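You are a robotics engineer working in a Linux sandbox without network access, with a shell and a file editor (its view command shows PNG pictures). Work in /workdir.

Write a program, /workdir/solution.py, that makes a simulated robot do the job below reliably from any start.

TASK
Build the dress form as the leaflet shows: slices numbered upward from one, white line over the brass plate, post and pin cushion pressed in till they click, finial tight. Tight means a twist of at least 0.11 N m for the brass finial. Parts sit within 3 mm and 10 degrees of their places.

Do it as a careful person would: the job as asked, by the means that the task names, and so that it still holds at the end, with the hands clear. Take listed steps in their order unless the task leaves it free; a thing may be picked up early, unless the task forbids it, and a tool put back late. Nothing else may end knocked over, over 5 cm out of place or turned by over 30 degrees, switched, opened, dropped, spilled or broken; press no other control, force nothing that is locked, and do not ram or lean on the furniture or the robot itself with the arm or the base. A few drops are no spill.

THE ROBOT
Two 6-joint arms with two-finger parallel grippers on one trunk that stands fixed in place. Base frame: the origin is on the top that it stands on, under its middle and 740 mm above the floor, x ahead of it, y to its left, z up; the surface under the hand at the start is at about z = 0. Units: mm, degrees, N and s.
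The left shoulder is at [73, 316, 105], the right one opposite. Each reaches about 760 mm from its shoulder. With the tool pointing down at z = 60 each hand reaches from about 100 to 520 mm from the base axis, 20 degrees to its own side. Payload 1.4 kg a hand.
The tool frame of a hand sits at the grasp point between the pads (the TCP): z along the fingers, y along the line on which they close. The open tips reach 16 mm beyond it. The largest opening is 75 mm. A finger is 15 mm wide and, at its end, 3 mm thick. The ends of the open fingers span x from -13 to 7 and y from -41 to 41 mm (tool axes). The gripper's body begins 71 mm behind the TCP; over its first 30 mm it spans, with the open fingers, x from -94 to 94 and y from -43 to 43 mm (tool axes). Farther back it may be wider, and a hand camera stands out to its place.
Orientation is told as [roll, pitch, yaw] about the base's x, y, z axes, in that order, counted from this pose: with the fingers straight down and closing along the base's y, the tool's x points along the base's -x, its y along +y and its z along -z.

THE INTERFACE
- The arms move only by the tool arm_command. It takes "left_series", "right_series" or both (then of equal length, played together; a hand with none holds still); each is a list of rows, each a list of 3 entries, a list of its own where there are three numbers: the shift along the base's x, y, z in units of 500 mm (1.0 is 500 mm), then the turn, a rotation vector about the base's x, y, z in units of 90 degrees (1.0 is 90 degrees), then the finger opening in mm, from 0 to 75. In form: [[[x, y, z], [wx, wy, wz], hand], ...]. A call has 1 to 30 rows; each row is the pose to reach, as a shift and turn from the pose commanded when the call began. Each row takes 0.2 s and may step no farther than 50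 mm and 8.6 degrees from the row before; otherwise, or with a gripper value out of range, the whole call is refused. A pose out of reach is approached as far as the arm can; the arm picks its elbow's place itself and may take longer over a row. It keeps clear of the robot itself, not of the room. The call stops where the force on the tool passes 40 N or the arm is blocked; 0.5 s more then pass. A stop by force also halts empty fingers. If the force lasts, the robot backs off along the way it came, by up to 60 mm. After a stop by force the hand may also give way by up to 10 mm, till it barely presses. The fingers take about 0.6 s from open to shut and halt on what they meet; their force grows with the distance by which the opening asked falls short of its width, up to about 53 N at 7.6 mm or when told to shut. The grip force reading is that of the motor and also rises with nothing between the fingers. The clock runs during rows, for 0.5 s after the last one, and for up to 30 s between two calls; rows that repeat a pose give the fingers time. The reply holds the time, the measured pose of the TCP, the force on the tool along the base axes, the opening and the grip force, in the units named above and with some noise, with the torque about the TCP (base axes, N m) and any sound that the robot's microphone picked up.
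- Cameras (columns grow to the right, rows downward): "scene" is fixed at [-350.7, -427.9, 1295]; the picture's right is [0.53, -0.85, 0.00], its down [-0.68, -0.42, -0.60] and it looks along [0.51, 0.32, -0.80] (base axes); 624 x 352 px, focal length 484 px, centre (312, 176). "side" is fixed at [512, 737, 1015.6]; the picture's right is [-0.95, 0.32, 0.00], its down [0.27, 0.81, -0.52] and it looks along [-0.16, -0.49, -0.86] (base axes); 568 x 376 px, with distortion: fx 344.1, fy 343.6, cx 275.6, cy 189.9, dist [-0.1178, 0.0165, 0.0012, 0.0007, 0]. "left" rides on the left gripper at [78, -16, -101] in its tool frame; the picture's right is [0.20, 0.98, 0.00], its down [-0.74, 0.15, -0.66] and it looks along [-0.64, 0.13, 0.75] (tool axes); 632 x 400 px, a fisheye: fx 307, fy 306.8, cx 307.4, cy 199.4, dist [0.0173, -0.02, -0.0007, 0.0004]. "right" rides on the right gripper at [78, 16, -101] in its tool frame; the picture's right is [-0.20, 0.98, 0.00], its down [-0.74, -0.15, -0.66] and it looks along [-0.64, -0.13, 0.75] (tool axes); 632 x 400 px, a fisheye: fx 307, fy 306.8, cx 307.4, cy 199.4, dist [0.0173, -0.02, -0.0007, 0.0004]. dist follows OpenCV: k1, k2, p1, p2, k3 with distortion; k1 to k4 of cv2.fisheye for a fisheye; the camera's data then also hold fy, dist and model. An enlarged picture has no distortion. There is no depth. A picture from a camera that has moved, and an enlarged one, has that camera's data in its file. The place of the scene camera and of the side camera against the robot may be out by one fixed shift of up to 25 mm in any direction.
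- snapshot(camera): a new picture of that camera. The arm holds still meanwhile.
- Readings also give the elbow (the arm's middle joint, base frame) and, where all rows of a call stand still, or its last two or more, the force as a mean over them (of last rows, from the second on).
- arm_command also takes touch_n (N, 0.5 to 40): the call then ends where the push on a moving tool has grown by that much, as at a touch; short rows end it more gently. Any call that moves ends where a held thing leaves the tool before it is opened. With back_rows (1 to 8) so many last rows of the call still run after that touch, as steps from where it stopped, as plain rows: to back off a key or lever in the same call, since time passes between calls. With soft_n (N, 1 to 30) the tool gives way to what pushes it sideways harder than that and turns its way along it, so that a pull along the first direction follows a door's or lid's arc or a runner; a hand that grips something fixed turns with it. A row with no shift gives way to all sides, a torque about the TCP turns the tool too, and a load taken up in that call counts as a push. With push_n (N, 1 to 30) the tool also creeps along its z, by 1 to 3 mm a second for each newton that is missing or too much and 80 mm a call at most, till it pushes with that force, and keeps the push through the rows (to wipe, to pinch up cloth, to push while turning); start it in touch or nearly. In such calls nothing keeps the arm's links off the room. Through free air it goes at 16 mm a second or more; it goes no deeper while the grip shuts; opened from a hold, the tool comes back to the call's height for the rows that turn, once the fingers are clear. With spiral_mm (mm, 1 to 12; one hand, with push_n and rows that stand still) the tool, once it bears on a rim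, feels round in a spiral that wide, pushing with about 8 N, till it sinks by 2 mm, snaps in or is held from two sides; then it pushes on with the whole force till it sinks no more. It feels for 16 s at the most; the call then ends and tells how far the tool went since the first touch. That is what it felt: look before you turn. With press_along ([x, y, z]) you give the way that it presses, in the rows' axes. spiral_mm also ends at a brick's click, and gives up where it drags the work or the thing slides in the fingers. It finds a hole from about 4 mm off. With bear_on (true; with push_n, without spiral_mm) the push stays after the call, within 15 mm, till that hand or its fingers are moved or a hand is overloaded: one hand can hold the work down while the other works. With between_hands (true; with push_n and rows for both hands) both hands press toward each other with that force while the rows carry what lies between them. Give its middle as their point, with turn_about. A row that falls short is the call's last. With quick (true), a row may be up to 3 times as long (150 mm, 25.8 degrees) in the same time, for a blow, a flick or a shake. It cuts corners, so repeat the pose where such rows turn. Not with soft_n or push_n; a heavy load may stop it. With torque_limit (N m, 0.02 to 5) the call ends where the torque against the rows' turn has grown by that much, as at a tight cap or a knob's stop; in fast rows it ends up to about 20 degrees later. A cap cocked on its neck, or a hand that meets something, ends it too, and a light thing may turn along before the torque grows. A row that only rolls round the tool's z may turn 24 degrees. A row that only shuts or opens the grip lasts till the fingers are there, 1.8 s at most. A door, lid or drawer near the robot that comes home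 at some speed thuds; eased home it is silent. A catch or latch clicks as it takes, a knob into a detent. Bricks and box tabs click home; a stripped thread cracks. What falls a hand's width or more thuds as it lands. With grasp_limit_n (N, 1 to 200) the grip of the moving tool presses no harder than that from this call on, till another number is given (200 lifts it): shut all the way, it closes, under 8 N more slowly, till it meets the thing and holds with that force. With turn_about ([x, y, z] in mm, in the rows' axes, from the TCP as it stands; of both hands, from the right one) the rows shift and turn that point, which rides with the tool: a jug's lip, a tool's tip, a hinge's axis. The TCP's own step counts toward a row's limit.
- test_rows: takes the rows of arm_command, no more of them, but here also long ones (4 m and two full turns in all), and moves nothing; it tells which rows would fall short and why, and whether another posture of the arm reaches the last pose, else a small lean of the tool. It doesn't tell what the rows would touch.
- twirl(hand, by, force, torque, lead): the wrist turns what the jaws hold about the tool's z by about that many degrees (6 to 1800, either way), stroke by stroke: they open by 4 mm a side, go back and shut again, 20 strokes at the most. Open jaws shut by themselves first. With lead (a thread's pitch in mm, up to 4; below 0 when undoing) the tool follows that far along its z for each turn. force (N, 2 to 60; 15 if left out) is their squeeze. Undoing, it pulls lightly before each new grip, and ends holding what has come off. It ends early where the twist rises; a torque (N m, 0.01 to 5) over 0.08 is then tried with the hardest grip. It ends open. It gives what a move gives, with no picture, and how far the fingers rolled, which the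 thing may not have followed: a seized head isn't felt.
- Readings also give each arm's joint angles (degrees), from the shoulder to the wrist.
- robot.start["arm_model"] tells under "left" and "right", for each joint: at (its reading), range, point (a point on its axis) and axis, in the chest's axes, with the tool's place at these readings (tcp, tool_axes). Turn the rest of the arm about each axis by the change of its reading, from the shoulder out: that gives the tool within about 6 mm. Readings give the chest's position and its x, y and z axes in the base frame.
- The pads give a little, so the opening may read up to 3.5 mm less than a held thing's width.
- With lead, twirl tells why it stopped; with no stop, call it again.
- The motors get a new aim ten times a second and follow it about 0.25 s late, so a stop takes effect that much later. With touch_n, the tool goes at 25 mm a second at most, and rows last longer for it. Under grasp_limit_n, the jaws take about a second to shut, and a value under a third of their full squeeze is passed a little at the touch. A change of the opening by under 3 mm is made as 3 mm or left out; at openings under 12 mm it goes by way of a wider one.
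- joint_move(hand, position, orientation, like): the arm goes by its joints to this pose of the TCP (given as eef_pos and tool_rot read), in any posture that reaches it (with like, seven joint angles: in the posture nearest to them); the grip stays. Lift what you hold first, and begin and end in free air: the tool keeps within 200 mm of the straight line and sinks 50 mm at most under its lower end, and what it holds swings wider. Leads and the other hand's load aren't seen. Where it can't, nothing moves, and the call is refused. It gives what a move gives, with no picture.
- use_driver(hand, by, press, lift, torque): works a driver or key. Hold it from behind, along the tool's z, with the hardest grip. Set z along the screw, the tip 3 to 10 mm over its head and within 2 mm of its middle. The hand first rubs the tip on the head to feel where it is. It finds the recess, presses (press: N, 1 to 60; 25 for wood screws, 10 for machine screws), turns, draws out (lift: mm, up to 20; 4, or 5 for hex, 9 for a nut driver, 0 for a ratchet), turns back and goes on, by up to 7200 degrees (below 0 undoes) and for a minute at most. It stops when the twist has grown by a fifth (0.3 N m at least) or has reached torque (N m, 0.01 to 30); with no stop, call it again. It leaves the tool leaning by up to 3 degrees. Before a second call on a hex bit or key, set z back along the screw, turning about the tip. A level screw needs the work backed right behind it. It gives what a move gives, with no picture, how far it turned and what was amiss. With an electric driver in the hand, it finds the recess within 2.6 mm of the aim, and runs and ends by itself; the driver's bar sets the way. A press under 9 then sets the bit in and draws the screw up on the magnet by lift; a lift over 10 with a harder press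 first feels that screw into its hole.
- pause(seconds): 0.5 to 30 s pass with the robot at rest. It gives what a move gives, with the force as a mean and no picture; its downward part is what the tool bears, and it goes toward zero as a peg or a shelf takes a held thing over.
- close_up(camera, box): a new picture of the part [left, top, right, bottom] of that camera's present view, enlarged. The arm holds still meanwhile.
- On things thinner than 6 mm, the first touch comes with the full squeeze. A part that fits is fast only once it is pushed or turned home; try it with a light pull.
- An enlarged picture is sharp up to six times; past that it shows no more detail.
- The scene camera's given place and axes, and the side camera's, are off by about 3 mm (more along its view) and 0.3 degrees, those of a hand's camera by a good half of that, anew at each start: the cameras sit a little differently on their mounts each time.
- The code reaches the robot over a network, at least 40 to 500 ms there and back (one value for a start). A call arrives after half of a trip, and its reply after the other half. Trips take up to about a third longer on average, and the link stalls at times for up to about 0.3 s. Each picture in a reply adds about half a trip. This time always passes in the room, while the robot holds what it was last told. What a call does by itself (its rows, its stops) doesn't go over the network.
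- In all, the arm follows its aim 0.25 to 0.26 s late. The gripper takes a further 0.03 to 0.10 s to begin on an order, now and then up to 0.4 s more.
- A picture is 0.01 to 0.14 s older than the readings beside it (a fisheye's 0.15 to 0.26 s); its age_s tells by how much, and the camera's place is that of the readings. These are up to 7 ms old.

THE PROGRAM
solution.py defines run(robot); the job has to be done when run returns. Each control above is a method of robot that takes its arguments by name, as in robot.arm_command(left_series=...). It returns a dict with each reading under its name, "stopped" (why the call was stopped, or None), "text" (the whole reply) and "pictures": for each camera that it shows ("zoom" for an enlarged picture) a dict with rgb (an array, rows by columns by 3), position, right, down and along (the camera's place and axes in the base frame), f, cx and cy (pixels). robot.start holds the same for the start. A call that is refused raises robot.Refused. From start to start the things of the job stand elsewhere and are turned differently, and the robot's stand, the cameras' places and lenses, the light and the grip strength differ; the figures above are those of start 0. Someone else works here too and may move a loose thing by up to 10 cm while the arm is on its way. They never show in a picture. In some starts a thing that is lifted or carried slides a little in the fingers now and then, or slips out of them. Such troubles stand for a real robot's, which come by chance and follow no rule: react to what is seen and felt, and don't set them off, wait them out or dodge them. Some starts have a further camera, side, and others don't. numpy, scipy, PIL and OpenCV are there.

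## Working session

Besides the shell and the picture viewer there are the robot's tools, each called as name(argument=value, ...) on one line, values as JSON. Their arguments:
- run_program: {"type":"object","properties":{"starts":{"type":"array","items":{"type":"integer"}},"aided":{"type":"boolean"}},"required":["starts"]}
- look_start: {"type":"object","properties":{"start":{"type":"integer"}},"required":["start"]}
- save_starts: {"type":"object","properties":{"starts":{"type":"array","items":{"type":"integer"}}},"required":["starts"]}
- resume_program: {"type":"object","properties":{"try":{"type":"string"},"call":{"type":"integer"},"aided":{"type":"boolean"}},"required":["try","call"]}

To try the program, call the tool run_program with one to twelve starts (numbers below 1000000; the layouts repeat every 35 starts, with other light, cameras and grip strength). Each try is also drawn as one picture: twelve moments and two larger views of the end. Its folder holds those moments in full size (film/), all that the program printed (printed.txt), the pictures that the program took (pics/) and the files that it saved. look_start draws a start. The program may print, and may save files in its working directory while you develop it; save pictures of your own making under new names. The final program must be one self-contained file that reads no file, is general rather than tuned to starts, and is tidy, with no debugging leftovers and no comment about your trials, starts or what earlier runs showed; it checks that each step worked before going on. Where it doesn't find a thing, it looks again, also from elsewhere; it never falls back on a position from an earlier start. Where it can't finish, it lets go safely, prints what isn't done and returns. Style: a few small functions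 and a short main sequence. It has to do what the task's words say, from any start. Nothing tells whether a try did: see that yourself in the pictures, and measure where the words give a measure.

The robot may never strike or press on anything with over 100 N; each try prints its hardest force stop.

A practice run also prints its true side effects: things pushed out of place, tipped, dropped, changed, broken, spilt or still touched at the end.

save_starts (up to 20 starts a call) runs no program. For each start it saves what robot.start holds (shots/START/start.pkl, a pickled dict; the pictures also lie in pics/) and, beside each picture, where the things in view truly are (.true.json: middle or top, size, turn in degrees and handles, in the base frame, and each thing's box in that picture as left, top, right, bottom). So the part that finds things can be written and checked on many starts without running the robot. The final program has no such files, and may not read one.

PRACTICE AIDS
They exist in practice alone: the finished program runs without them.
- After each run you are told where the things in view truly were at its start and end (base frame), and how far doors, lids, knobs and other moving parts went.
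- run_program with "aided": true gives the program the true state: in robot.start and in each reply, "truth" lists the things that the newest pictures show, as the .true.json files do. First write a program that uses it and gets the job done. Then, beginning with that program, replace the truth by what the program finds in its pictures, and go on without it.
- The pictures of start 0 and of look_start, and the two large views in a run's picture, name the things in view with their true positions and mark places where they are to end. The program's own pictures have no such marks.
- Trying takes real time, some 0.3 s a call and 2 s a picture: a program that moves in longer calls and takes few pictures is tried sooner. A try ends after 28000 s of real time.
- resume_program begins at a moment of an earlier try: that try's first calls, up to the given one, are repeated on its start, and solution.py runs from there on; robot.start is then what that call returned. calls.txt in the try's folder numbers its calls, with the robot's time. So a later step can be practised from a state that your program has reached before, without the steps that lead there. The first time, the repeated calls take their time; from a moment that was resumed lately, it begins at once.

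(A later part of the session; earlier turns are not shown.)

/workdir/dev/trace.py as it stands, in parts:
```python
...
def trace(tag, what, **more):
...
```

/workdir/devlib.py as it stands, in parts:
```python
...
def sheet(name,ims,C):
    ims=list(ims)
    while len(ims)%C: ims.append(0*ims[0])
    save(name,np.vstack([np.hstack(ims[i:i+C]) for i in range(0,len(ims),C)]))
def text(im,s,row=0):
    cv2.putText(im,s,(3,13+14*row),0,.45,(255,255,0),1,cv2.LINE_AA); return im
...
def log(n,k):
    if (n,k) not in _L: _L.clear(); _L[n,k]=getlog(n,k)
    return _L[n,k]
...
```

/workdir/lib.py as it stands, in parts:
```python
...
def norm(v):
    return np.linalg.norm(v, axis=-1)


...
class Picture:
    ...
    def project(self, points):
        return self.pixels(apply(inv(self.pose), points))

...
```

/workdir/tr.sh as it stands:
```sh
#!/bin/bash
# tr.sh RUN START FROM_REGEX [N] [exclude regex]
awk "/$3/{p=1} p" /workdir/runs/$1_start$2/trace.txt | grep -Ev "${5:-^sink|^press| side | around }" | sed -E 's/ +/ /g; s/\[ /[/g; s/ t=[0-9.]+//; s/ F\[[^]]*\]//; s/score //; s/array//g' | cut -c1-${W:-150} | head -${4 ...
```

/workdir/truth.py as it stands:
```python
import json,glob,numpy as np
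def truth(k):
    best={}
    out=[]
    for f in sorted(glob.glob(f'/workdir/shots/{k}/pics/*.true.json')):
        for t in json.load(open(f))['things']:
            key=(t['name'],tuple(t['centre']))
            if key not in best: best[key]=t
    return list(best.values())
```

run_program(starts=[7,9,10,11,16,4,8,13,12,14])

```text
start 7: the program ran to its end; ended at 2731 s after 1399 calls; force stops 0; side effects: none; picture: runs/039_start7/film.png
truly, at the start (base frame, mm): brass collar middle [538.0, 668.0, 5.0], turned 155.0 degrees; turned stem middle [650.0, 98.0, 15.0], turned -31.0 degrees; blue body slice middle [193.0, 227.0, 12.0], turned 162.0 degrees; pink body slice middle [462.0, 492.0, 7.0], turned -179.0 degrees; yellow body slice middle [432.0, 269.0, 15.0], turned 102.0 degrees; green body slice middle [367.0, 696.0, 15.0], turned 0.0 degrees; blue body slice middle [244.0, 918.0, 7.0], turned 60.0 degrees; pink body slice middle [359.0, 266.0, 15.0], turned -84.0 degrees; yellow body slice middle [145.0, 415.0, 7.0], turned -136.0 degrees; green body slice middle [367.0, 795.0, 15.0], turned 180.0 degrees; blue body slice middle [367.0, 180.0, 15.0], turned 0.0 degrees; pink body slice middle [127.0, 586.0, 7.0], turned 49.0 degrees; yellow body slice middle [262.0, 90.0, 15.0], turned 180.0 degrees; green body slice middle [285.0, 612.0, 15.0], turned -67.0 degrees; linen neck middle [489.0, 374.0, 9.0], turned -136.0 degrees; neck ring middle [451.0, 864.0, 4.0], turned 94.0 degrees
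truly, at the end (base frame, mm): brass collar middle [336.0, 430.0, 36.0], turned 162.0 degrees; blue body slice middle [338.0, 428.0, 77.0], turned -147.0 degrees; pink body slice middle [337.0, 428.0, 90.0], turned -147.0 degrees; yellow body slice middle [337.0, 429.0, 103.0], turned -145.0 degrees; green body slice middle [337.0, 429.0, 116.0], turned -148.0 degrees; blue body slice middle [336.0, 431.0, 129.0], turned -147.0 degrees; pink body slice middle [335.0, 431.0, 142.0], turned -147.0 degrees; yellow body slice middle [335.0, 432.0, 155.0], turned -147.0 degrees; green body slice middle [334.0, 434.0, 168.0], turned -147.0 degrees; blue body slice middle [334.0, 434.0, 180.0], turned -147.0 degrees; pink body slice middle [334.0, 433.0, 193.0], turned -146.0 degrees; yellow body slice middle [336.0, 430.0, 206.0], turned -147.0 degrees; green body slice middle [337.0, 429.0, 219.0], turned -147.0 degrees; linen neck middle [336.0, 430.0, 235.0], turned -134.0 degrees; neck ring middle [336.0, 430.0, 248.0], turned 33.0 degrees; square post middle [336.0, 430.0, 137.0], turned 33.0 degrees
Trying again: the post and the base are not seen as they should be
Trying again: the post and the base are not seen as they should be
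The dress form is built.

start 9: the program ran to its end; ended at 2319 s after 1363 calls; force stops 0; side effects: none; picture: runs/039_start9/film.png
truly, at the start (base frame, mm): brass collar middle [496.0, 231.0, 13.0], turned 174.0 degrees; turned stem middle [463.0, -145.0, 15.0], turned 36.0 degrees; blue body slice middle [262.0, -413.0, 15.0], turned 0.0 degrees; pink body slice middle [157.0, 41.0, 7.0], turned -167.0 degrees; yellow body slice middle [462.0, -421.0, 15.0], turned 60.0 degrees; green body slice middle [367.0, 96.0, 15.0], turned 0.0 degrees; blue body slice middle [191.0, -106.0, 7.0], turned 138.0 degrees; pink body slice middle [367.0, -548.0, 15.0], turned 131.0 degrees; yellow body slice middle [318.0, -336.0, 15.0], turned -148.0 degrees; green body slice middle [367.0, 195.0, 15.0], turned 180.0 degrees; blue body slice middle [367.0, -420.0, 15.0], turned 0.0 degrees; pink body slice middle [640.0, 151.0, 7.0], turned -153.0 degrees; yellow body slice middle [262.0, -510.0, 15.0], turned -180.0 degrees; green body slice middle [367.0, 20.0, 15.0], turned -21.0 degrees; linen neck middle [564.0, -515.0, 9.0], turned -59.0 degrees; neck ring middle [241.0, 231.0, 12.0], turned -147.0 degrees
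truly, at the end (base frame, mm): brass collar middle [329.0, -151.0, 36.0], turned -135.0 degrees; turned stem middle [329.0, -151.0, 56.0], turned -13.0 degrees; blue body slice middle [330.0, -153.0, 77.0], turned -151.0 degrees; pink body slice middle [330.0, -153.0, 90.0], turned -151.0 degrees; yellow body slice middle [330.0, -153.0, 103.0], turned -150.0 degrees; green body slice middle [330.0, -151.0, 116.0], turned -151.0 degrees; blue body slice middle [329.0, -151.0, 129.0], turned -150.0 degrees; pink body slice middle [328.0, -150.0, 142.0], turned -151.0 degrees; yellow body slice middle [328.0, -149.0, 155.0], turned -151.0 degrees; green body slice middle [327.0, -147.0, 168.0], turned -151.0 degrees; blue body slice middle [327.0, -147.0, 180.0], turned -151.0 degrees; pink body slice middle [328.0, -148.0, 193.0], turned -151.0 degrees; yellow body slice middle [329.0, -151.0, 206.0], turned -151.0 degrees; green body slice middle [330.0, -152.0, 219.0], turned -151.0 degrees; linen neck middle [329.0, -151.0, 235.0], turned -31.0 degrees; neck ring middle [329.0, -151.0, 248.0], turned 131.0 degrees
Trying again: the slice 9 slipped out of the fingers
The dress form is built.

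start 10: the program ran to its end; ended at 2552 s after 1402 calls; force stops 0; side effects: none; picture: runs/039_start10/film.png
truly, at the start (base frame, mm): brass collar middle [446.0, 346.0, 13.0], turned -86.0 degrees; turned stem middle [556.0, -140.0, 15.0], turned -4.0 degrees; blue body slice middle [215.0, -110.0, 15.0], turned 35.0 degrees; pink body slice middle [165.0, 68.0, 7.0], turned 83.0 degrees; yellow body slice middle [339.0, -15.0, 15.0], turned -87.0 degrees; green body slice middle [367.0, 396.0, 15.0], turned 0.0 degrees; blue body slice middle [262.0, 489.0, 15.0], turned 0.0 degrees; pink body slice middle [624.0, -190.0, 7.0], turned -104.0 degrees; yellow body slice middle [463.0, -35.0, 15.0], turned 110.0 degrees; green body slice middle [367.0, 495.0, 15.0], turned 180.0 degrees; blue body slice middle [367.0, -120.0, 15.0], turned 0.0 degrees; pink body slice middle [186.0, 392.0, 11.0], turned 25.0 degrees; yellow body slice middle [262.0, -210.0, 15.0], turned -180.0 degrees; green body slice middle [387.0, 263.0, 15.0], turned -5.0 degrees; linen neck middle [286.0, -308.0, 9.0], turned 15.0 degrees; neck ring middle [375.0, 580.0, 4.0], turned -82.0 degrees
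truly, at the end (base frame, mm): brass collar middle [344.0, 153.0, 36.0], turned -140.0 degrees; turned stem middle [344.0, 153.0, 56.0], turned -20.0 degrees; blue body slice middle [346.0, 154.0, 77.0], turned -55.0 degrees; pink body slice middle [346.0, 155.0, 90.0], turned -53.0 degrees; yellow body slice middle [346.0, 154.0, 103.0], turned -55.0 degrees; green body slice middle [345.0, 154.0, 116.0], turned -51.0 degrees; blue body slice middle [344.0, 153.0, 129.0], turned -56.0 degrees; pink body slice middle [343.0, 152.0, 142.0], turned -53.0 degrees; yellow body slice middle [343.0, 152.0, 155.0], turned -54.0 degrees; green body slice middle [340.0, 150.0, 168.0], turned -54.0 degrees; blue body slice middle [340.0, 151.0, 180.0], turned -54.0 degrees; pink body slice middle [341.0, 151.0, 193.0], turned -54.0 degrees; yellow body slice middle [344.0, 153.0, 206.0], turned -54.0 degrees; green body slice middle [345.0, 154.0, 219.0], turned -54.0 degrees; linen neck middle [344.0, 153.0, 235.0], turned 44.0 degrees; neck ring middle [344.0, 153.0, 248.0], turned -68.0 degrees
Trying again: the fingers missed the stem
Trying again: the fingers missed the slice 3
Trying again: the slice 3 is not where it was
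The dress form is built.

start 11: the program ran to its end; ended at 2630 s after 1570 calls; force stops 0; side effects: none; picture: runs/039_start11/film.png
truly, at the start (base frame, mm): brass collar middle [466.0, 712.0, 13.0], turned 5.0 degrees; turned stem middle [440.0, 211.0, 23.0], turned -169.0 degrees; blue body slice middle [501.0, -80.0, 12.0], turned 124.0 degrees; pink body slice middle [137.0, 510.0, 7.0], turned -160.0 degrees; yellow body slice middle [261.0, 174.0, 15.0], turned 107.0 degrees; green body slice middle [367.0, 596.0, 15.0], turned 0.0 degrees; blue body slice middle [170.0, 799.0, 7.0], turned -95.0 degrees; pink body slice middle [245.0, 64.0, 15.0], turned -24.0 degrees; yellow body slice middle [160.0, 248.0, 7.0], turned -84.0 degrees; green body slice middle [367.0, 695.0, 15.0], turned 180.0 degrees; blue body slice middle [367.0, 80.0, 15.0], turned 0.0 degrees; pink body slice middle [209.0, 384.0, 7.0], turned -80.0 degrees; yellow body slice middle [262.0, -10.0, 15.0], turned -180.0 degrees; green body slice middle [99.0, 628.0, 7.0], turned -52.0 degrees; linen neck middle [309.0, -75.0, 9.0], turned -100.0 degrees; neck ring middle [435.0, 297.0, 4.0], turned 139.0 degrees
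truly, at the end (base frame, mm): brass collar middle [346.0, 321.0, 36.0], turned -76.0 degrees; turned stem middle [346.0, 321.0, 56.0], turned -148.0 degrees; blue body slice middle [346.0, 319.0, 77.0], turned -168.0 degrees; pink body slice middle [346.0, 319.0, 90.0], turned -169.0 degrees; yellow body slice middle [347.0, 319.0, 103.0], turned -170.0 degrees; green body slice middle [347.0, 320.0, 116.0], turned -169.0 degrees; blue body slice middle [346.0, 322.0, 129.0], turned -169.0 degrees; pink body slice middle [346.0, 322.0, 142.0], turned -169.0 degrees; yellow body slice middle [346.0, 323.0, 155.0], turned -169.0 degrees; green body slice middle [345.0, 326.0, 168.0], turned -169.0 degrees; blue body slice middle [345.0, 325.0, 180.0], turned -169.0 degrees; pink body slice middle [346.0, 324.0, 193.0], turned -169.0 degrees; yellow body slice middle [346.0, 321.0, 206.0], turned -169.0 degrees; green body slice middle [347.0, 320.0, 219.0], turned -169.0 degrees; linen neck middle [347.0, 321.0, 235.0], turned -118.0 degrees; neck ring middle [346.0, 321.0, 248.0], turned 69.0 degrees
Trying again: the fingers missed the slice 10
Trying again: the slice 10 is not where it was
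Trying again: the slice 6 slipped out of the fingers
Trying again: the slice 6 slipped out of the fingers
Trying again: the neck slipped out of the fingers
Trying again: the neck does not go into its place
Trying again: the neck does not go into its place
The dress form is built.

start 16: the program ran to its end; ended at 2363 s after 1443 calls; force stops 0; side effects: none; picture: runs/039_start16/film.png
truly, at the start (base frame, mm): brass collar middle [189.0, 510.0, 5.0], turned 22.0 degrees; turned stem middle [463.0, 149.0, 23.0], turned 113.0 degrees; blue body slice middle [148.0, 419.0, 7.0], turned 123.0 degrees; pink body slice middle [451.0, 372.0, 7.0], turned -178.0 degrees; yellow body slice middle [454.0, 489.0, 7.0], turned 167.0 degrees; green body slice middle [367.0, 696.0, 15.0], turned 0.0 degrees; blue body slice middle [37.0, 725.0, 7.0], turned 15.0 degrees; pink body slice middle [393.0, 19.0, 11.0], turned 115.0 degrees; yellow body slice middle [252.0, 191.0, 15.0], turned -85.0 degrees; green body slice middle [367.0, 795.0, 15.0], turned 180.0 degrees; blue body slice middle [367.0, 180.0, 15.0], turned 0.0 degrees; pink body slice middle [222.0, 686.0, 15.0], turned -18.0 degrees; yellow body slice middle [262.0, 90.0, 15.0], turned -180.0 degrees; green body slice middle [367.0, 610.0, 15.0], turned -165.0 degrees; linen neck middle [627.0, 137.0, 9.0], turned 121.0 degrees; neck ring middle [325.0, 897.0, 4.0], turned -165.0 degrees
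truly, at the end (base frame, mm): brass collar middle [324.0, 450.0, 36.0], turned 57.0 degrees; turned stem middle [324.0, 449.0, 56.0], turned -157.0 degrees; blue body slice middle [325.0, 447.0, 77.0], turned -147.0 degrees; pink body slice middle [325.0, 447.0, 90.0], turned -145.0 degrees; yellow body slice middle [325.0, 447.0, 103.0], turned -147.0 degrees; green body slice middle [325.0, 448.0, 116.0], turned -143.0 degrees; blue body slice middle [324.0, 449.0, 129.0], turned -146.0 degrees; pink body slice middle [323.0, 450.0, 142.0], turned -146.0 degrees; yellow body slice middle [323.0, 451.0, 155.0], turned -146.0 degrees; green body slice middle [321.0, 453.0, 168.0], turned -146.0 degrees; blue body slice middle [322.0, 453.0, 180.0], turned -146.0 degrees; pink body slice middle [322.0, 452.0, 193.0], turned -146.0 degrees; yellow body slice middle [324.0, 449.0, 206.0], turned -146.0 degrees; green body slice middle [325.0, 448.0, 219.0], turned -146.0 degrees; linen neck middle [324.0, 449.0, 235.0], turned 165.0 degrees; neck ring middle [324.0, 449.0, 248.0], turned 170.0 degrees
Trying again: the post is not where it was
Trying again: the fingers missed the stem
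The dress form is built.

start 4: the program ran to its end; ended at 1964 s after 1196 calls; force stops 0; side effects: none; picture: runs/039_start4/film.png
truly, at the start (base frame, mm): brass collar middle [657.0, 420.0, 5.0], turned 52.0 degrees; turned stem middle [257.0, -6.0, 23.0], turned -145.0 degrees; blue body slice middle [616.0, -196.0, 7.0], turned 73.0 degrees; pink body slice middle [306.0, 297.0, 15.0], turned 8.0 degrees; yellow body slice middle [456.0, 96.0, 7.0], turned 84.0 degrees; green body slice middle [367.0, 396.0, 15.0], turned 0.0 degrees; blue body slice middle [262.0, 490.0, 15.0], turned 0.0 degrees; pink body slice middle [426.0, -282.0, 11.0], turned 50.0 degrees; yellow body slice middle [199.0, 94.0, 7.0], turned 164.0 degrees; green body slice middle [367.0, 495.0, 15.0], turned 180.0 degrees; blue body slice middle [367.0, -120.0, 15.0], turned 0.0 degrees; pink body slice middle [165.0, 544.0, 7.0], turned 94.0 degrees; yellow body slice middle [262.0, -210.0, 15.0], turned -180.0 degrees; green body slice middle [176.0, 217.0, 7.0], turned -101.0 degrees; linen neck middle [458.0, 209.0, 9.0], turned -90.0 degrees; neck ring middle [470.0, 544.0, 11.0], turned 104.0 degrees
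truly, at the end (base frame, mm): brass collar middle [329.0, 138.0, 36.0], turned 23.0 degrees; turned stem middle [329.0, 139.0, 56.0], turned -86.0 degrees; blue body slice middle [330.0, 141.0, 77.0], turned -44.0 degrees; pink body slice middle [330.0, 141.0, 90.0], turned -45.0 degrees; yellow body slice middle [330.0, 141.0, 103.0], turned -46.0 degrees; green body slice middle [330.0, 140.0, 116.0], turned -45.0 degrees; blue body slice middle [328.0, 139.0, 129.0], turned -45.0 degrees; pink body slice middle [328.0, 138.0, 142.0], turned -45.0 degrees; yellow body slice middle [327.0, 138.0, 155.0], turned -45.0 degrees; green body slice middle [325.0, 136.0, 168.0], turned -45.0 degrees; blue body slice middle [325.0, 136.0, 180.0], turned -46.0 degrees; pink body slice middle [326.0, 137.0, 193.0], turned -45.0 degrees; yellow body slice middle [328.0, 139.0, 206.0], turned -46.0 degrees; green body slice middle [329.0, 140.0, 219.0], turned -45.0 degrees; linen neck middle [329.0, 139.0, 235.0], turned -95.0 degrees; neck ring middle [329.0, 139.0, 248.0], turned 49.0 degrees
The dress form is built.

start 8: the program ran to its end; ended at 2276 s after 1273 calls; force stops 0; side effects: none; picture: runs/039_start8/film.png
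truly, at the start (base frame, mm): brass collar middle [625.0, 427.0, 5.0], turned 140.0 degrees; turned stem middle [543.0, -125.0, 17.0], turned -142.0 degrees; blue body slice middle [183.0, -130.0, 11.0], turned 157.0 degrees; pink body slice middle [185.0, 531.0, 11.0], turned -139.0 degrees; yellow body slice middle [319.0, -6.0, 15.0], turned 0.0 degrees; green body slice middle [367.0, 396.0, 15.0], turned 0.0 degrees; blue body slice middle [366.0, 606.0, 7.0], turned 152.0 degrees; pink body slice middle [457.0, 32.0, 14.0], turned 71.0 degrees; yellow body slice middle [143.0, 80.0, 7.0], turned -109.0 degrees; green body slice middle [367.0, 495.0, 15.0], turned 180.0 degrees; blue body slice middle [367.0, -120.0, 15.0], turned 0.0 degrees; pink body slice middle [181.0, 193.0, 7.0], turned -155.0 degrees; yellow body slice middle [262.0, -210.0, 15.0], turned -180.0 degrees; green body slice middle [462.0, 156.0, 7.0], turned 35.0 degrees; linen neck middle [637.0, -95.0, 9.0], turned 117.0 degrees; neck ring middle [539.0, 583.0, 4.0], turned 43.0 degrees
truly, at the end (base frame, mm): brass collar middle [335.0, 144.0, 36.0], turned 154.0 degrees; turned stem middle [335.0, 143.0, 56.0], turned -177.0 degrees; blue body slice middle [336.0, 145.0, 77.0], turned -44.0 degrees; pink body slice middle [336.0, 145.0, 90.0], turned -44.0 degrees; yellow body slice middle [336.0, 145.0, 103.0], turned -44.0 degrees; green body slice middle [336.0, 144.0, 116.0], turned -44.0 degrees; blue body slice middle [335.0, 143.0, 129.0], turned -44.0 degrees; pink body slice middle [334.0, 142.0, 142.0], turned -44.0 degrees; yellow body slice middle [334.0, 142.0, 155.0], turned -44.0 degrees; green body slice middle [331.0, 140.0, 168.0], turned -45.0 degrees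; blue body slice middle [332.0, 140.0, 180.0], turned -45.0 degrees; pink body slice middle [333.0, 141.0, 193.0], turned -45.0 degrees; yellow body slice middle [335.0, 143.0, 206.0], turned -44.0 degrees; green body slice middle [336.0, 144.0, 219.0], turned -44.0 degrees; linen neck middle [335.0, 143.0, 235.0], turned -57.0 degrees; neck ring middle [335.0, 143.0, 248.0], turned -21.0 degrees
The dress form is built.

start 13: the program ran to its end; ended at 3323 s after 1548 calls; force stops 0; side effects: none; picture: runs/039_start13/film.png
truly, at the start (base frame, mm): brass collar middle [357.0, 799.0, 5.0], turned 2.0 degrees; turned stem middle [456.0, 109.0, 23.0], turned -44.0 degrees; blue body slice middle [269.0, 133.0, 15.0], turned -179.0 degrees; pink body slice middle [141.0, 412.0, 7.0], turned 153.0 degrees; yellow body slice middle [367.0, 182.0, 15.0], turned 0.0 degrees; green body slice middle [367.0, 596.0, 15.0], turned 0.0 degrees; blue body slice middle [262.0, 690.0, 15.0], turned 0.0 degrees; pink body slice middle [480.0, -74.0, 12.0], turned 69.0 degrees; yellow body slice middle [167.0, 252.0, 7.0], turned 113.0 degrees; green body slice middle [367.0, 695.0, 15.0], turned 180.0 degrees; blue body slice middle [367.0, 80.0, 15.0], turned 0.0 degrees; pink body slice middle [460.0, 799.0, 7.0], turned 158.0 degrees; yellow body slice middle [262.0, -10.0, 15.0], turned -180.0 degrees; green body slice middle [461.0, 259.0, 11.0], turned -73.0 degrees; linen neck middle [575.0, 16.0, 9.0], turned -139.0 degrees; neck ring middle [471.0, 373.0, 4.0], turned 160.0 degrees
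truly, at the end (base frame, mm): brass collar middle [332.0, 316.0, 36.0], turned -24.0 degrees; turned stem middle [333.0, 317.0, 56.0], turned -31.0 degrees; blue body slice middle [334.0, 315.0, 77.0], turned -163.0 degrees; pink body slice middle [334.0, 314.0, 90.0], turned -162.0 degrees; yellow body slice middle [334.0, 315.0, 103.0], turned -161.0 degrees; green body slice middle [334.0, 316.0, 116.0], turned -159.0 degrees; blue body slice middle [333.0, 317.0, 129.0], turned -163.0 degrees; pink body slice middle [333.0, 318.0, 142.0], turned -163.0 degrees; yellow body slice middle [333.0, 318.0, 155.0], turned -163.0 degrees; green body slice middle [332.0, 321.0, 168.0], turned -163.0 degrees; blue body slice middle [332.0, 320.0, 180.0], turned -163.0 degrees; pink body slice middle [333.0, 320.0, 193.0], turned -163.0 degrees; yellow body slice middle [333.0, 316.0, 206.0], turned -163.0 degrees; green body slice middle [334.0, 316.0, 219.0], turned -163.0 degrees; linen neck middle [333.0, 316.0, 235.0], turned -106.0 degrees; neck ring middle [333.0, 316.0, 248.0], turned -144.0 degrees
Trying again: the slice 6 is not where it was
Trying again: the slice 8 slipped out of the fingers
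Trying again: the slice 8 slipped out of the fingers
Trying again: the finial slipped out of the fingers
Trying again: the finial slipped out of the fingers
Giving up, as the finial is nowhere to be seen. Not mounted: finial

start 12: the program ran to its end; ended at 1966 s after 777 calls; force stops 0; side effects: none; picture: runs/039_start12/film.png
truly, at the start (base frame, mm): brass collar middle [372.0, 101.0, 13.0], turned 21.0 degrees; turned stem middle [545.0, -160.0, 17.0], turned -50.0 degrees; blue body slice middle [245.0, -19.0, 15.0], turned -177.0 degrees; pink body slice middle [207.0, 406.0, 14.0], turned -129.0 degrees; yellow body slice middle [242.0, 73.0, 15.0], turned -87.0 degrees; green body slice middle [367.0, 496.0, 15.0], turned 0.0 degrees; blue body slice middle [262.0, 590.0, 15.0], turned 0.0 degrees; pink body slice middle [169.0, 138.0, 7.0], turned -82.0 degrees; yellow body slice middle [362.0, -132.0, 15.0], turned 115.0 degrees; green body slice middle [367.0, 595.0, 15.0], turned 180.0 degrees; blue body slice middle [367.0, -20.0, 15.0], turned 0.0 degrees; pink body slice middle [152.0, 223.0, 7.0], turned -14.0 degrees; yellow body slice middle [262.0, -110.0, 15.0], turned 180.0 degrees; green body slice middle [446.0, 141.0, 13.0], turned 81.0 degrees; linen neck middle [62.0, 102.0, 9.0], turned 57.0 degrees; neck ring middle [443.0, 346.0, 11.0], turned -130.0 degrees
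truly, at the end (base frame, mm): brass collar middle [329.0, 240.0, 37.0], turned 58.0 degrees; turned stem middle [328.0, 240.0, 56.0], turned -26.0 degrees; blue body slice middle [329.0, 241.0, 77.0], turned -26.0 degrees; pink body slice middle [329.0, 242.0, 90.0], turned -23.0 degrees; yellow body slice middle [329.0, 242.0, 103.0], turned -23.0 degrees; green body slice middle [329.0, 240.0, 116.0], turned -23.0 degrees; blue body slice middle [328.0, 239.0, 129.0], turned -20.0 degrees; pink body slice middle [88.0, 161.0, 7.0], turned -167.0 degrees; yellow body slice middle [362.0, -132.0, 15.0], turned 115.0 degrees; green body slice middle [367.0, 595.0, 15.0], turned 180.0 degrees; blue body slice middle [367.0, -19.0, 15.0], turned 0.0 degrees; pink body slice middle [152.0, 223.0, 7.0], turned -14.0 degrees; yellow body slice middle [262.0, -110.0, 15.0], turned 180.0 degrees; green body slice middle [446.0, 141.0, 13.0], turned 81.0 degrees; linen neck middle [62.0, 102.0, 9.0], turned 57.0 degrees; neck ring middle [443.0, 346.0, 11.0], turned -130.0 degrees
Trying again: the stem slipped out of the fingers
Trying again: the stem slipped out of the fingers
Trying again: the slice 6 slipped out of the fingers
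Trying again: the slice 6 slipped out of the fingers
Giving up, as the slice 6 is nowhere to be seen. Not mounted: slice 6, slice 7, slice 8, slice 9, slice 10, slice 11, slice 12, neck, neck ring, finial

start 14: the program ran to its end; ended at 2504 s after 1263 calls; force stops 0; side effects: none; picture: runs/039_start14/film.png
truly, at the start (base frame, mm): brass collar middle [438.0, 566.0, 13.0], turned -26.0 degrees; turned stem middle [565.0, -117.0, 15.0], turned 133.0 degrees; blue body slice middle [114.0, 9.0, 7.0], turned 86.0 degrees; pink body slice middle [455.0, 200.0, 7.0], turned -39.0 degrees; yellow body slice middle [416.0, 71.0, 15.0], turned -26.0 degrees; green body slice middle [367.0, 496.0, 15.0], turned 0.0 degrees; blue body slice middle [262.0, 590.0, 15.0], turned 0.0 degrees; pink body slice middle [112.0, -103.0, 7.0], turned 161.0 degrees; yellow body slice middle [209.0, 120.0, 14.0], turned -134.0 degrees; green body slice middle [367.0, 595.0, 15.0], turned 180.0 degrees; blue body slice middle [367.0, -20.0, 15.0], turned 0.0 degrees; pink body slice middle [262.0, 499.0, 15.0], turned 180.0 degrees; yellow body slice middle [262.0, -110.0, 15.0], turned 180.0 degrees; green body slice middle [307.0, 410.0, 15.0], turned -152.0 degrees; linen neck middle [339.0, -205.0, 9.0], turned -89.0 degrees; neck ring middle [119.0, 475.0, 4.0], turned 40.0 degrees
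truly, at the end (base frame, mm): brass collar middle [345.0, 251.0, 36.0], turned -36.0 degrees; turned stem middle [344.0, 252.0, 56.0], turned 154.0 degrees; blue body slice middle [346.0, 253.0, 77.0], turned -41.0 degrees; pink body slice middle [346.0, 253.0, 90.0], turned -40.0 degrees; yellow body slice middle [346.0, 253.0, 103.0], turned -39.0 degrees; green body slice middle [345.0, 252.0, 116.0], turned -38.0 degrees; blue body slice middle [344.0, 251.0, 129.0], turned -39.0 degrees; pink body slice middle [344.0, 250.0, 142.0], turned -39.0 degrees; yellow body slice middle [343.0, 250.0, 155.0], turned -39.0 degrees; green body slice middle [341.0, 248.0, 168.0], turned -39.0 degrees; blue body slice middle [342.0, 248.0, 180.0], turned -40.0 degrees; pink body slice middle [342.0, 249.0, 193.0], turned -40.0 degrees; yellow body slice middle [345.0, 252.0, 206.0], turned -39.0 degrees; green body slice middle [345.0, 252.0, 219.0], turned -39.0 degrees; linen neck middle [345.0, 252.0, 235.0], turned 53.0 degrees; neck ring middle [345.0, 252.0, 248.0], turned 137.0 degrees
Trying again: the fingers missed the slice 2
Trying again: the slice 2 is not where it was
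The dress form is built.
```

```bash
cd /workdir; W=150 ./tr.sh 039 12 'mount.*slice 6' 22 '^press|^sink| around | side '; echo; W=150 ./tr.sh 039 13 'mount.*finial' 22 '^press|^sink| around | side '; ls runs/039_start13/film
```

```text
== mount {'part': 'slice 6', 'cpu': 265}
restage left [297. 232.7 335. ] gap 24.1 part=slice 6 to=[250. 60. 8.] cost=2.5
#127 look slice 6 1.15 at [167. 136.3 0. ] lean 0 moved [0.1 -0.8 0. ] [0.5 -0.8 -0.8]
at left [165.6 135.4 17.8] gap 53.2 off=[-1. 0. 0.2]
gripped left [166.1 136. 17.7] gap 40.0 want=41.0
#128 held slice 6 0.96 at [165.6 143.8 58.4] lean 1 moved [0.3 -0.3 0.1] [0. 0.1 0.2]
#129 held slice 6 0.92 at [245.4 62.6 67.8] lean 0 moved [-0.2 0.1 0. ] [-0.2 0.1 -0.1]
!! call 601 [] stopped in row 5 (left hand): the held thing left the tool; the commanded pose is now the measured one
FAILED the slice 6 slipped out of the fingers {}
FAILED the slice 6 slipped out of the fingers {}
#130 base base 0.84 at [326.6 236.1 8.5] lean 0 moved [0.9 0.9 0.8] [0. -0. 0.8]
#131 seat slice 6 0.39 at [326.4 236.1 135.2] lean 0 moved [-0.2 0.1 -0.3] [-0.1 -0.3 -0. ]
#132 seat slice 6 0.12 at [326.8 236. 253. ] lean 0 moved [0.3 0. 1.3] [-0.1 0. -0. ]
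found [165. 141. 0.] {}
found [327. 236. 0.] {}
found [330. 135. 0.] {}
found [130. 335. 0.] {}
found [130. -65. 0.] {}
found [330. 335. 0.] {}
found [330. -65. 0.] {}
found [530. 135. 0.] {}
found [130. 535. 0.] {}

== mount {'part': 'finial', 'cpu': 889}
fetch left [310.8 307.4 316.2] gap 43.7 part=finial cost=[0.4 0. ] tilt=40.0
#368 look finial 0.81 at [463.1 -17. 7.4] lean 0 moved [1.5 -0.6 1.2] [-0.3 0.3 -0. ]
at left [460.6 -16.9 28.6] gap 36.7 off=[0.2 0.1 -0.6]
gripped left [460.4 -16.7 28.1] gap 23.0 want=24.4
!! call 1346 [] stopped in row 5 (left hand): the held thing left the tool; the commanded pose is now the measured one
FAILED the finial slipped out of the fingers {}
#369 base base 0.68 at [335. 307.5 8. ] lean 0 moved [-0.1 -0.9 1. ] [-0. -0. -0.2]
found [440. -16. 0.] {'finial': (np.float64(0.51), ([449., -9., 23.]))}
fetch left [204.5 338.2 191. ] gap 74.9 part=finial cost=[0.4 0. ] tilt=40.0
#374 look finial 0.77 at [451.3 -14.9 7.9] lean 1 moved [2.2 -5.7 -0.1] [-0.1 -0.1 0. ]
at left [449.8 -14.4 27.9] gap 35.9 off=[0.3 -1. 0.7]
gripped left [449.8 -14. 27.6] gap 22.6 want=24.4
!! call 1372 [] stopped in row 5 (left hand): the held thing left the tool; the commanded pose is now the measured one
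FAILED the finial slipped out of the fingers {}
#375 base base 0.71 at [334.7 308.2 8.4] lean 0 moved [-0.4 0.6 0.4] [-0. -0. -0.]
found [440. 3. 0.] {}
found [533. 31. 0.] {}
found [333. 31. 0.] {}
found [533. -169. 0.] {}
found [333. -169. 0.] {}
found [533. 231. 0.] {}
00_0s.png
01_54s.png
02_113s.png
03_228s.png
04_462s.png
05_806s.png
06_1105s.png
07_1435s.png
08_1770s.png
09_2193s.png
10_2705s.png
11_3323s.png
```

View /workdir/runs/039_start13/film.png

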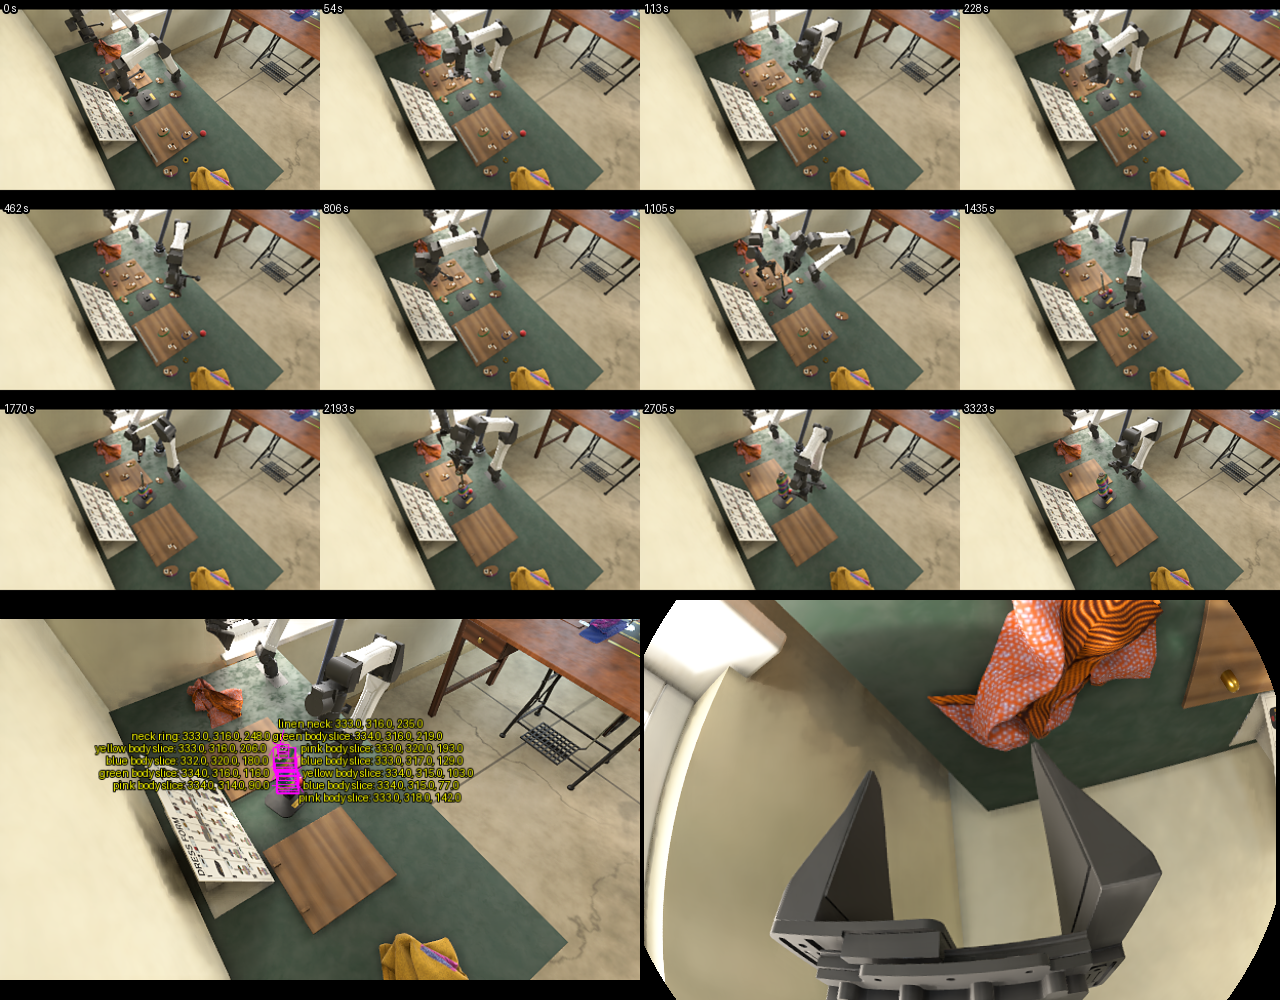

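```bash
cd /workdir && export OMP_NUM_THREADS=1 OPENBLAS_NUM_THREADS=1 && cat > t_ar.py <<'E'
from devlib import *
import sys
def arounds(n,k,first):
    L=log(n,k); return [(i,p,m) for i,(t,p,m) in enumerate(L) if t=='around' and i>=first]
def crop(p,point,r,size=300):
    c=p.project(np.array(point,float)); h=r*p.focal[0]/norm(point-p.eye); s=size/(2*h)
    return cv2.warpAffine(p.rgb,np.array([[s,0,size/2-s*c[0]],[0,s,size/2-s*c[1]]]),(size,size),flags=cv2.INTER_CUBIC)
if __name__=='__main__':
    ims=[]
    for n,k,first,pt in [(39,13,375,(450,-10,20)),(39,12,132,(88,158,7))]:
        for i,p,m in arounds(n,k,first)[:4]: ims.append(text(crop(p,np.array(pt),70),f'{k}#{i}'))
    sheet('a',ims,4)
E
python3 t_ar.py
```

```text
(no output)
```

View /workdir/v/a.png

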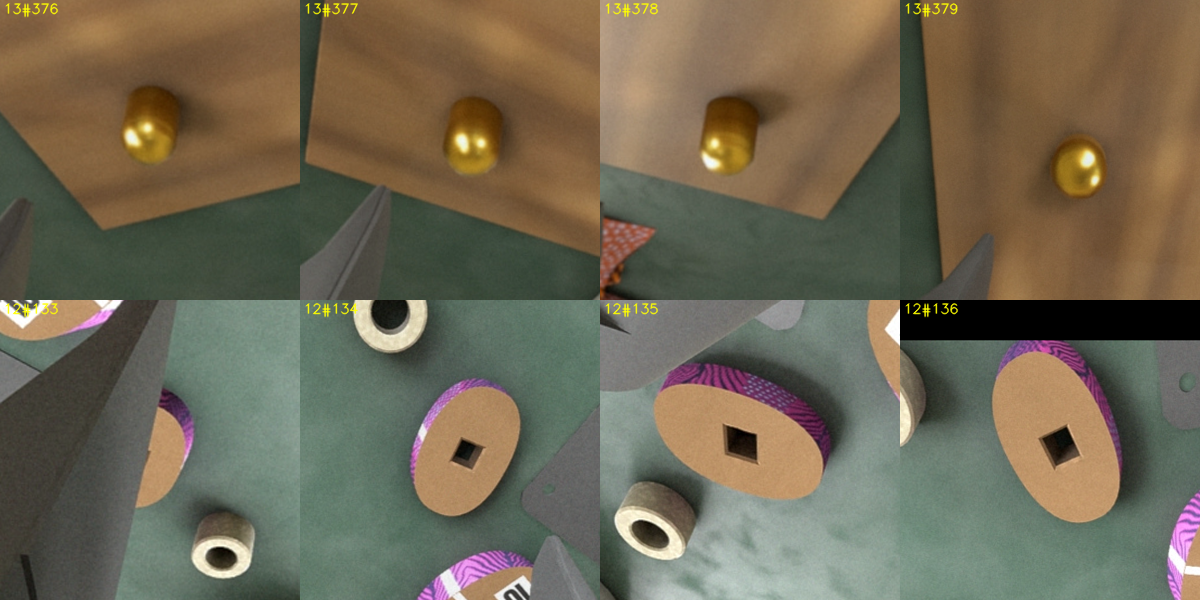

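```bash
cd /workdir && python3 - <<'E'
import glob,re
for f in sorted(glob.glob('runs/03[2359]_start*/trace.txt')):
    L=open(f).read().splitlines(); n=sum(l.startswith('gripped') for l in L); out=[]
    for i,l in enumerate(L):
        if l.startswith('FAILED') and ('slipped' in l or 'not in the fingers' in l or 'badly' in l) and not L[i-1].startswith('FAILED'):
            g=max(j for j in range(i) if L[j].startswith('gripped'))
            nh=sum(' held ' in x for x in L[g:i])
            fo=next((x for x in L[i:i+30] if x.startswith('found')),'')
            out.append('   '+l[11:34]+f' held#{nh} '+re.sub(r' +',' ',re.sub(r'F\[.*?\]|t=\S+|gripped','',L[g]))+' '+L[i-1][14:32]+' '+re.sub(r'array|np.float64|[ ()]+',' ',fo)[5:70])
    print(f[5:-10],n,end='; ' if not out else '\n'+'\n'.join(out)+'\n')
E
grep -n 'JOINT_LOW\|JOINT_HIGH\|^PALM\|^MOTOR' src/a_geom.py src/b_pic.py | head; sed -n '/^def tool/,/^$/p;/^def finger_solids/,/^$/p' src/a_geom.py src/b_pic.py
```

```text
032_start0 29; 032_start16 0; 032_start2 3; 033_start13 30
   slice 10 slipped out of held#2  left [318.4 511.4 31.3] gap 16.8 wan 1323.4 [] stopped   [330. 302. 0.] {}
   slice 12 slipped out of held#2  left [340.9 100.9 32.4] gap 9.4 wan 1607.3 ['heard: th  [321. 325. 0.] {}
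033_start16 0; 033_start18 4; 033_start2 29; 033_start4 25; 033_start7 2; 033_start8 29; 033_start9 18; 035_start1 27; 035_start10 0; 035_start11 1; 035_start16 1; 035_start17 28; 035_start18 25
   slice 3 sits badly in t held#1  left [451.5 315.5 22.5] gap 18.2 wan e 3 score 0.93 at   [445. 301. 0.] {'slice 3': 0.86,   [443., 301., 10.] }
035_start3 30
   slice 10 slipped out of held#1  left [291.7 384.2 32. ] gap 34.6 wan 1481.4 [] stopped   [291. 364. 0.] {'slice 10': 1.0,   [262., 370., 14.] }
035_start6 28; 035_start7 5
   pin cushion sits badly  held#8  left [448.6 783.6 28.1] gap 34.3 wan ushion score 0.57   [452. 784. 0.] {'pin cushion': 0.56,   [440., 787., 23.] }
035_start9 0; 039_start10 28; 039_start11 30
   slice 6 slipped out of  held#1  right [237.6 62.6 26.9] gap 39.9 wan 1060.9 [] stopped   [231. 66. 0.] {'slice 6': 0.91,   [233., 68., 15.] }
   neck slipped out of the held#2  left [300.1 -72.3 19.9] gap 26.7 wan =1685.6 ['heard: t  [369. 253. 0.] {'neck':   0.59 ,   [408., 211., 17.] }
039_start12 14
   stem slipped out of the held#1  left [144.5 -54.2 29. ] gap 42.9 wan 600.4 [] stopped i  [158. -45. 0.] {'stem':   0.64 ,   [163., -47., 17.] }
   slice 6 slipped out of  held#3  left [166.1 136. 17.7] gap 40.0 wan 1130.6 [] stopped   [165. 141. 0.] {}
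039_start13 31
   slice 8 slipped out of  held#2  left [374.9 688.1 26.1] gap 53.0 wan 1927.2 ['heard: th  [353. 688. 0.] {}
   finial slipped out of t held#1  left [460.4 -16.7 28.1] gap 23.0 wan =2685.1 [] stopped  [440. -16. 0.] {'finial':   0.51 ,   [449., -9., 23.] }
   finial slipped out of t held#1  left [449.8 -14. 27.6] gap 22.6 wan =2755.4 [] stopped  [440. 3. 0.] {}
039_start14 27; 039_start16 28; 039_start4 25; 039_start7 32; 039_start8 29; 039_start9 31
   slice 9 slipped out of  held#1  right [ 365.5 -418.3 27.3] gap 53.3 wan 1397.2 [] stopped   [ 361. -418. 0.] {'slice 9': 0.99,   [ 363., -414., 15.] }
src/a_geom.py:137:JOINT_LOW = np.array([-140.0, -88, 16, -88, -88, -118])
src/a_geom.py:138:JOINT_HIGH = np.array([140.0, 118, 175, 88, 88, 118])
src/a_geom.py:180:    left = np.minimum(q - JOINT_LOW, JOINT_HIGH - q)
src/a_geom.py:192:PALM = box((-94, 12), (-45, 45), (-95, -71))
src/a_geom.py:193:MOTOR = box((-85, -12), (-31, 31), (-195, -95))
def tool(at, azimuth, tilt=0.0, spin=0.0):
    """Hand pose whose fingers lean from straight down toward the azimuth; the camera trails them."""
    return frame(rot(UP * azimuth) @ rot(np.multiply(tilt, [0, -1, 0])) @ rot(UP * spin) @ DOWN, at)

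def finger_solids(gap):
    """Convex pieces of both fingers, in the tool frame."""
    return [np.array([[[(x, side * (gap / 2 + y), z) for y in (0, thick)] for x in (back, front)]
                      for z, back, front, thick in pair])
            for side in (-1, 1) for pair in zip(FINGER_SECTIONS, FINGER_SECTIONS[1:])]
```

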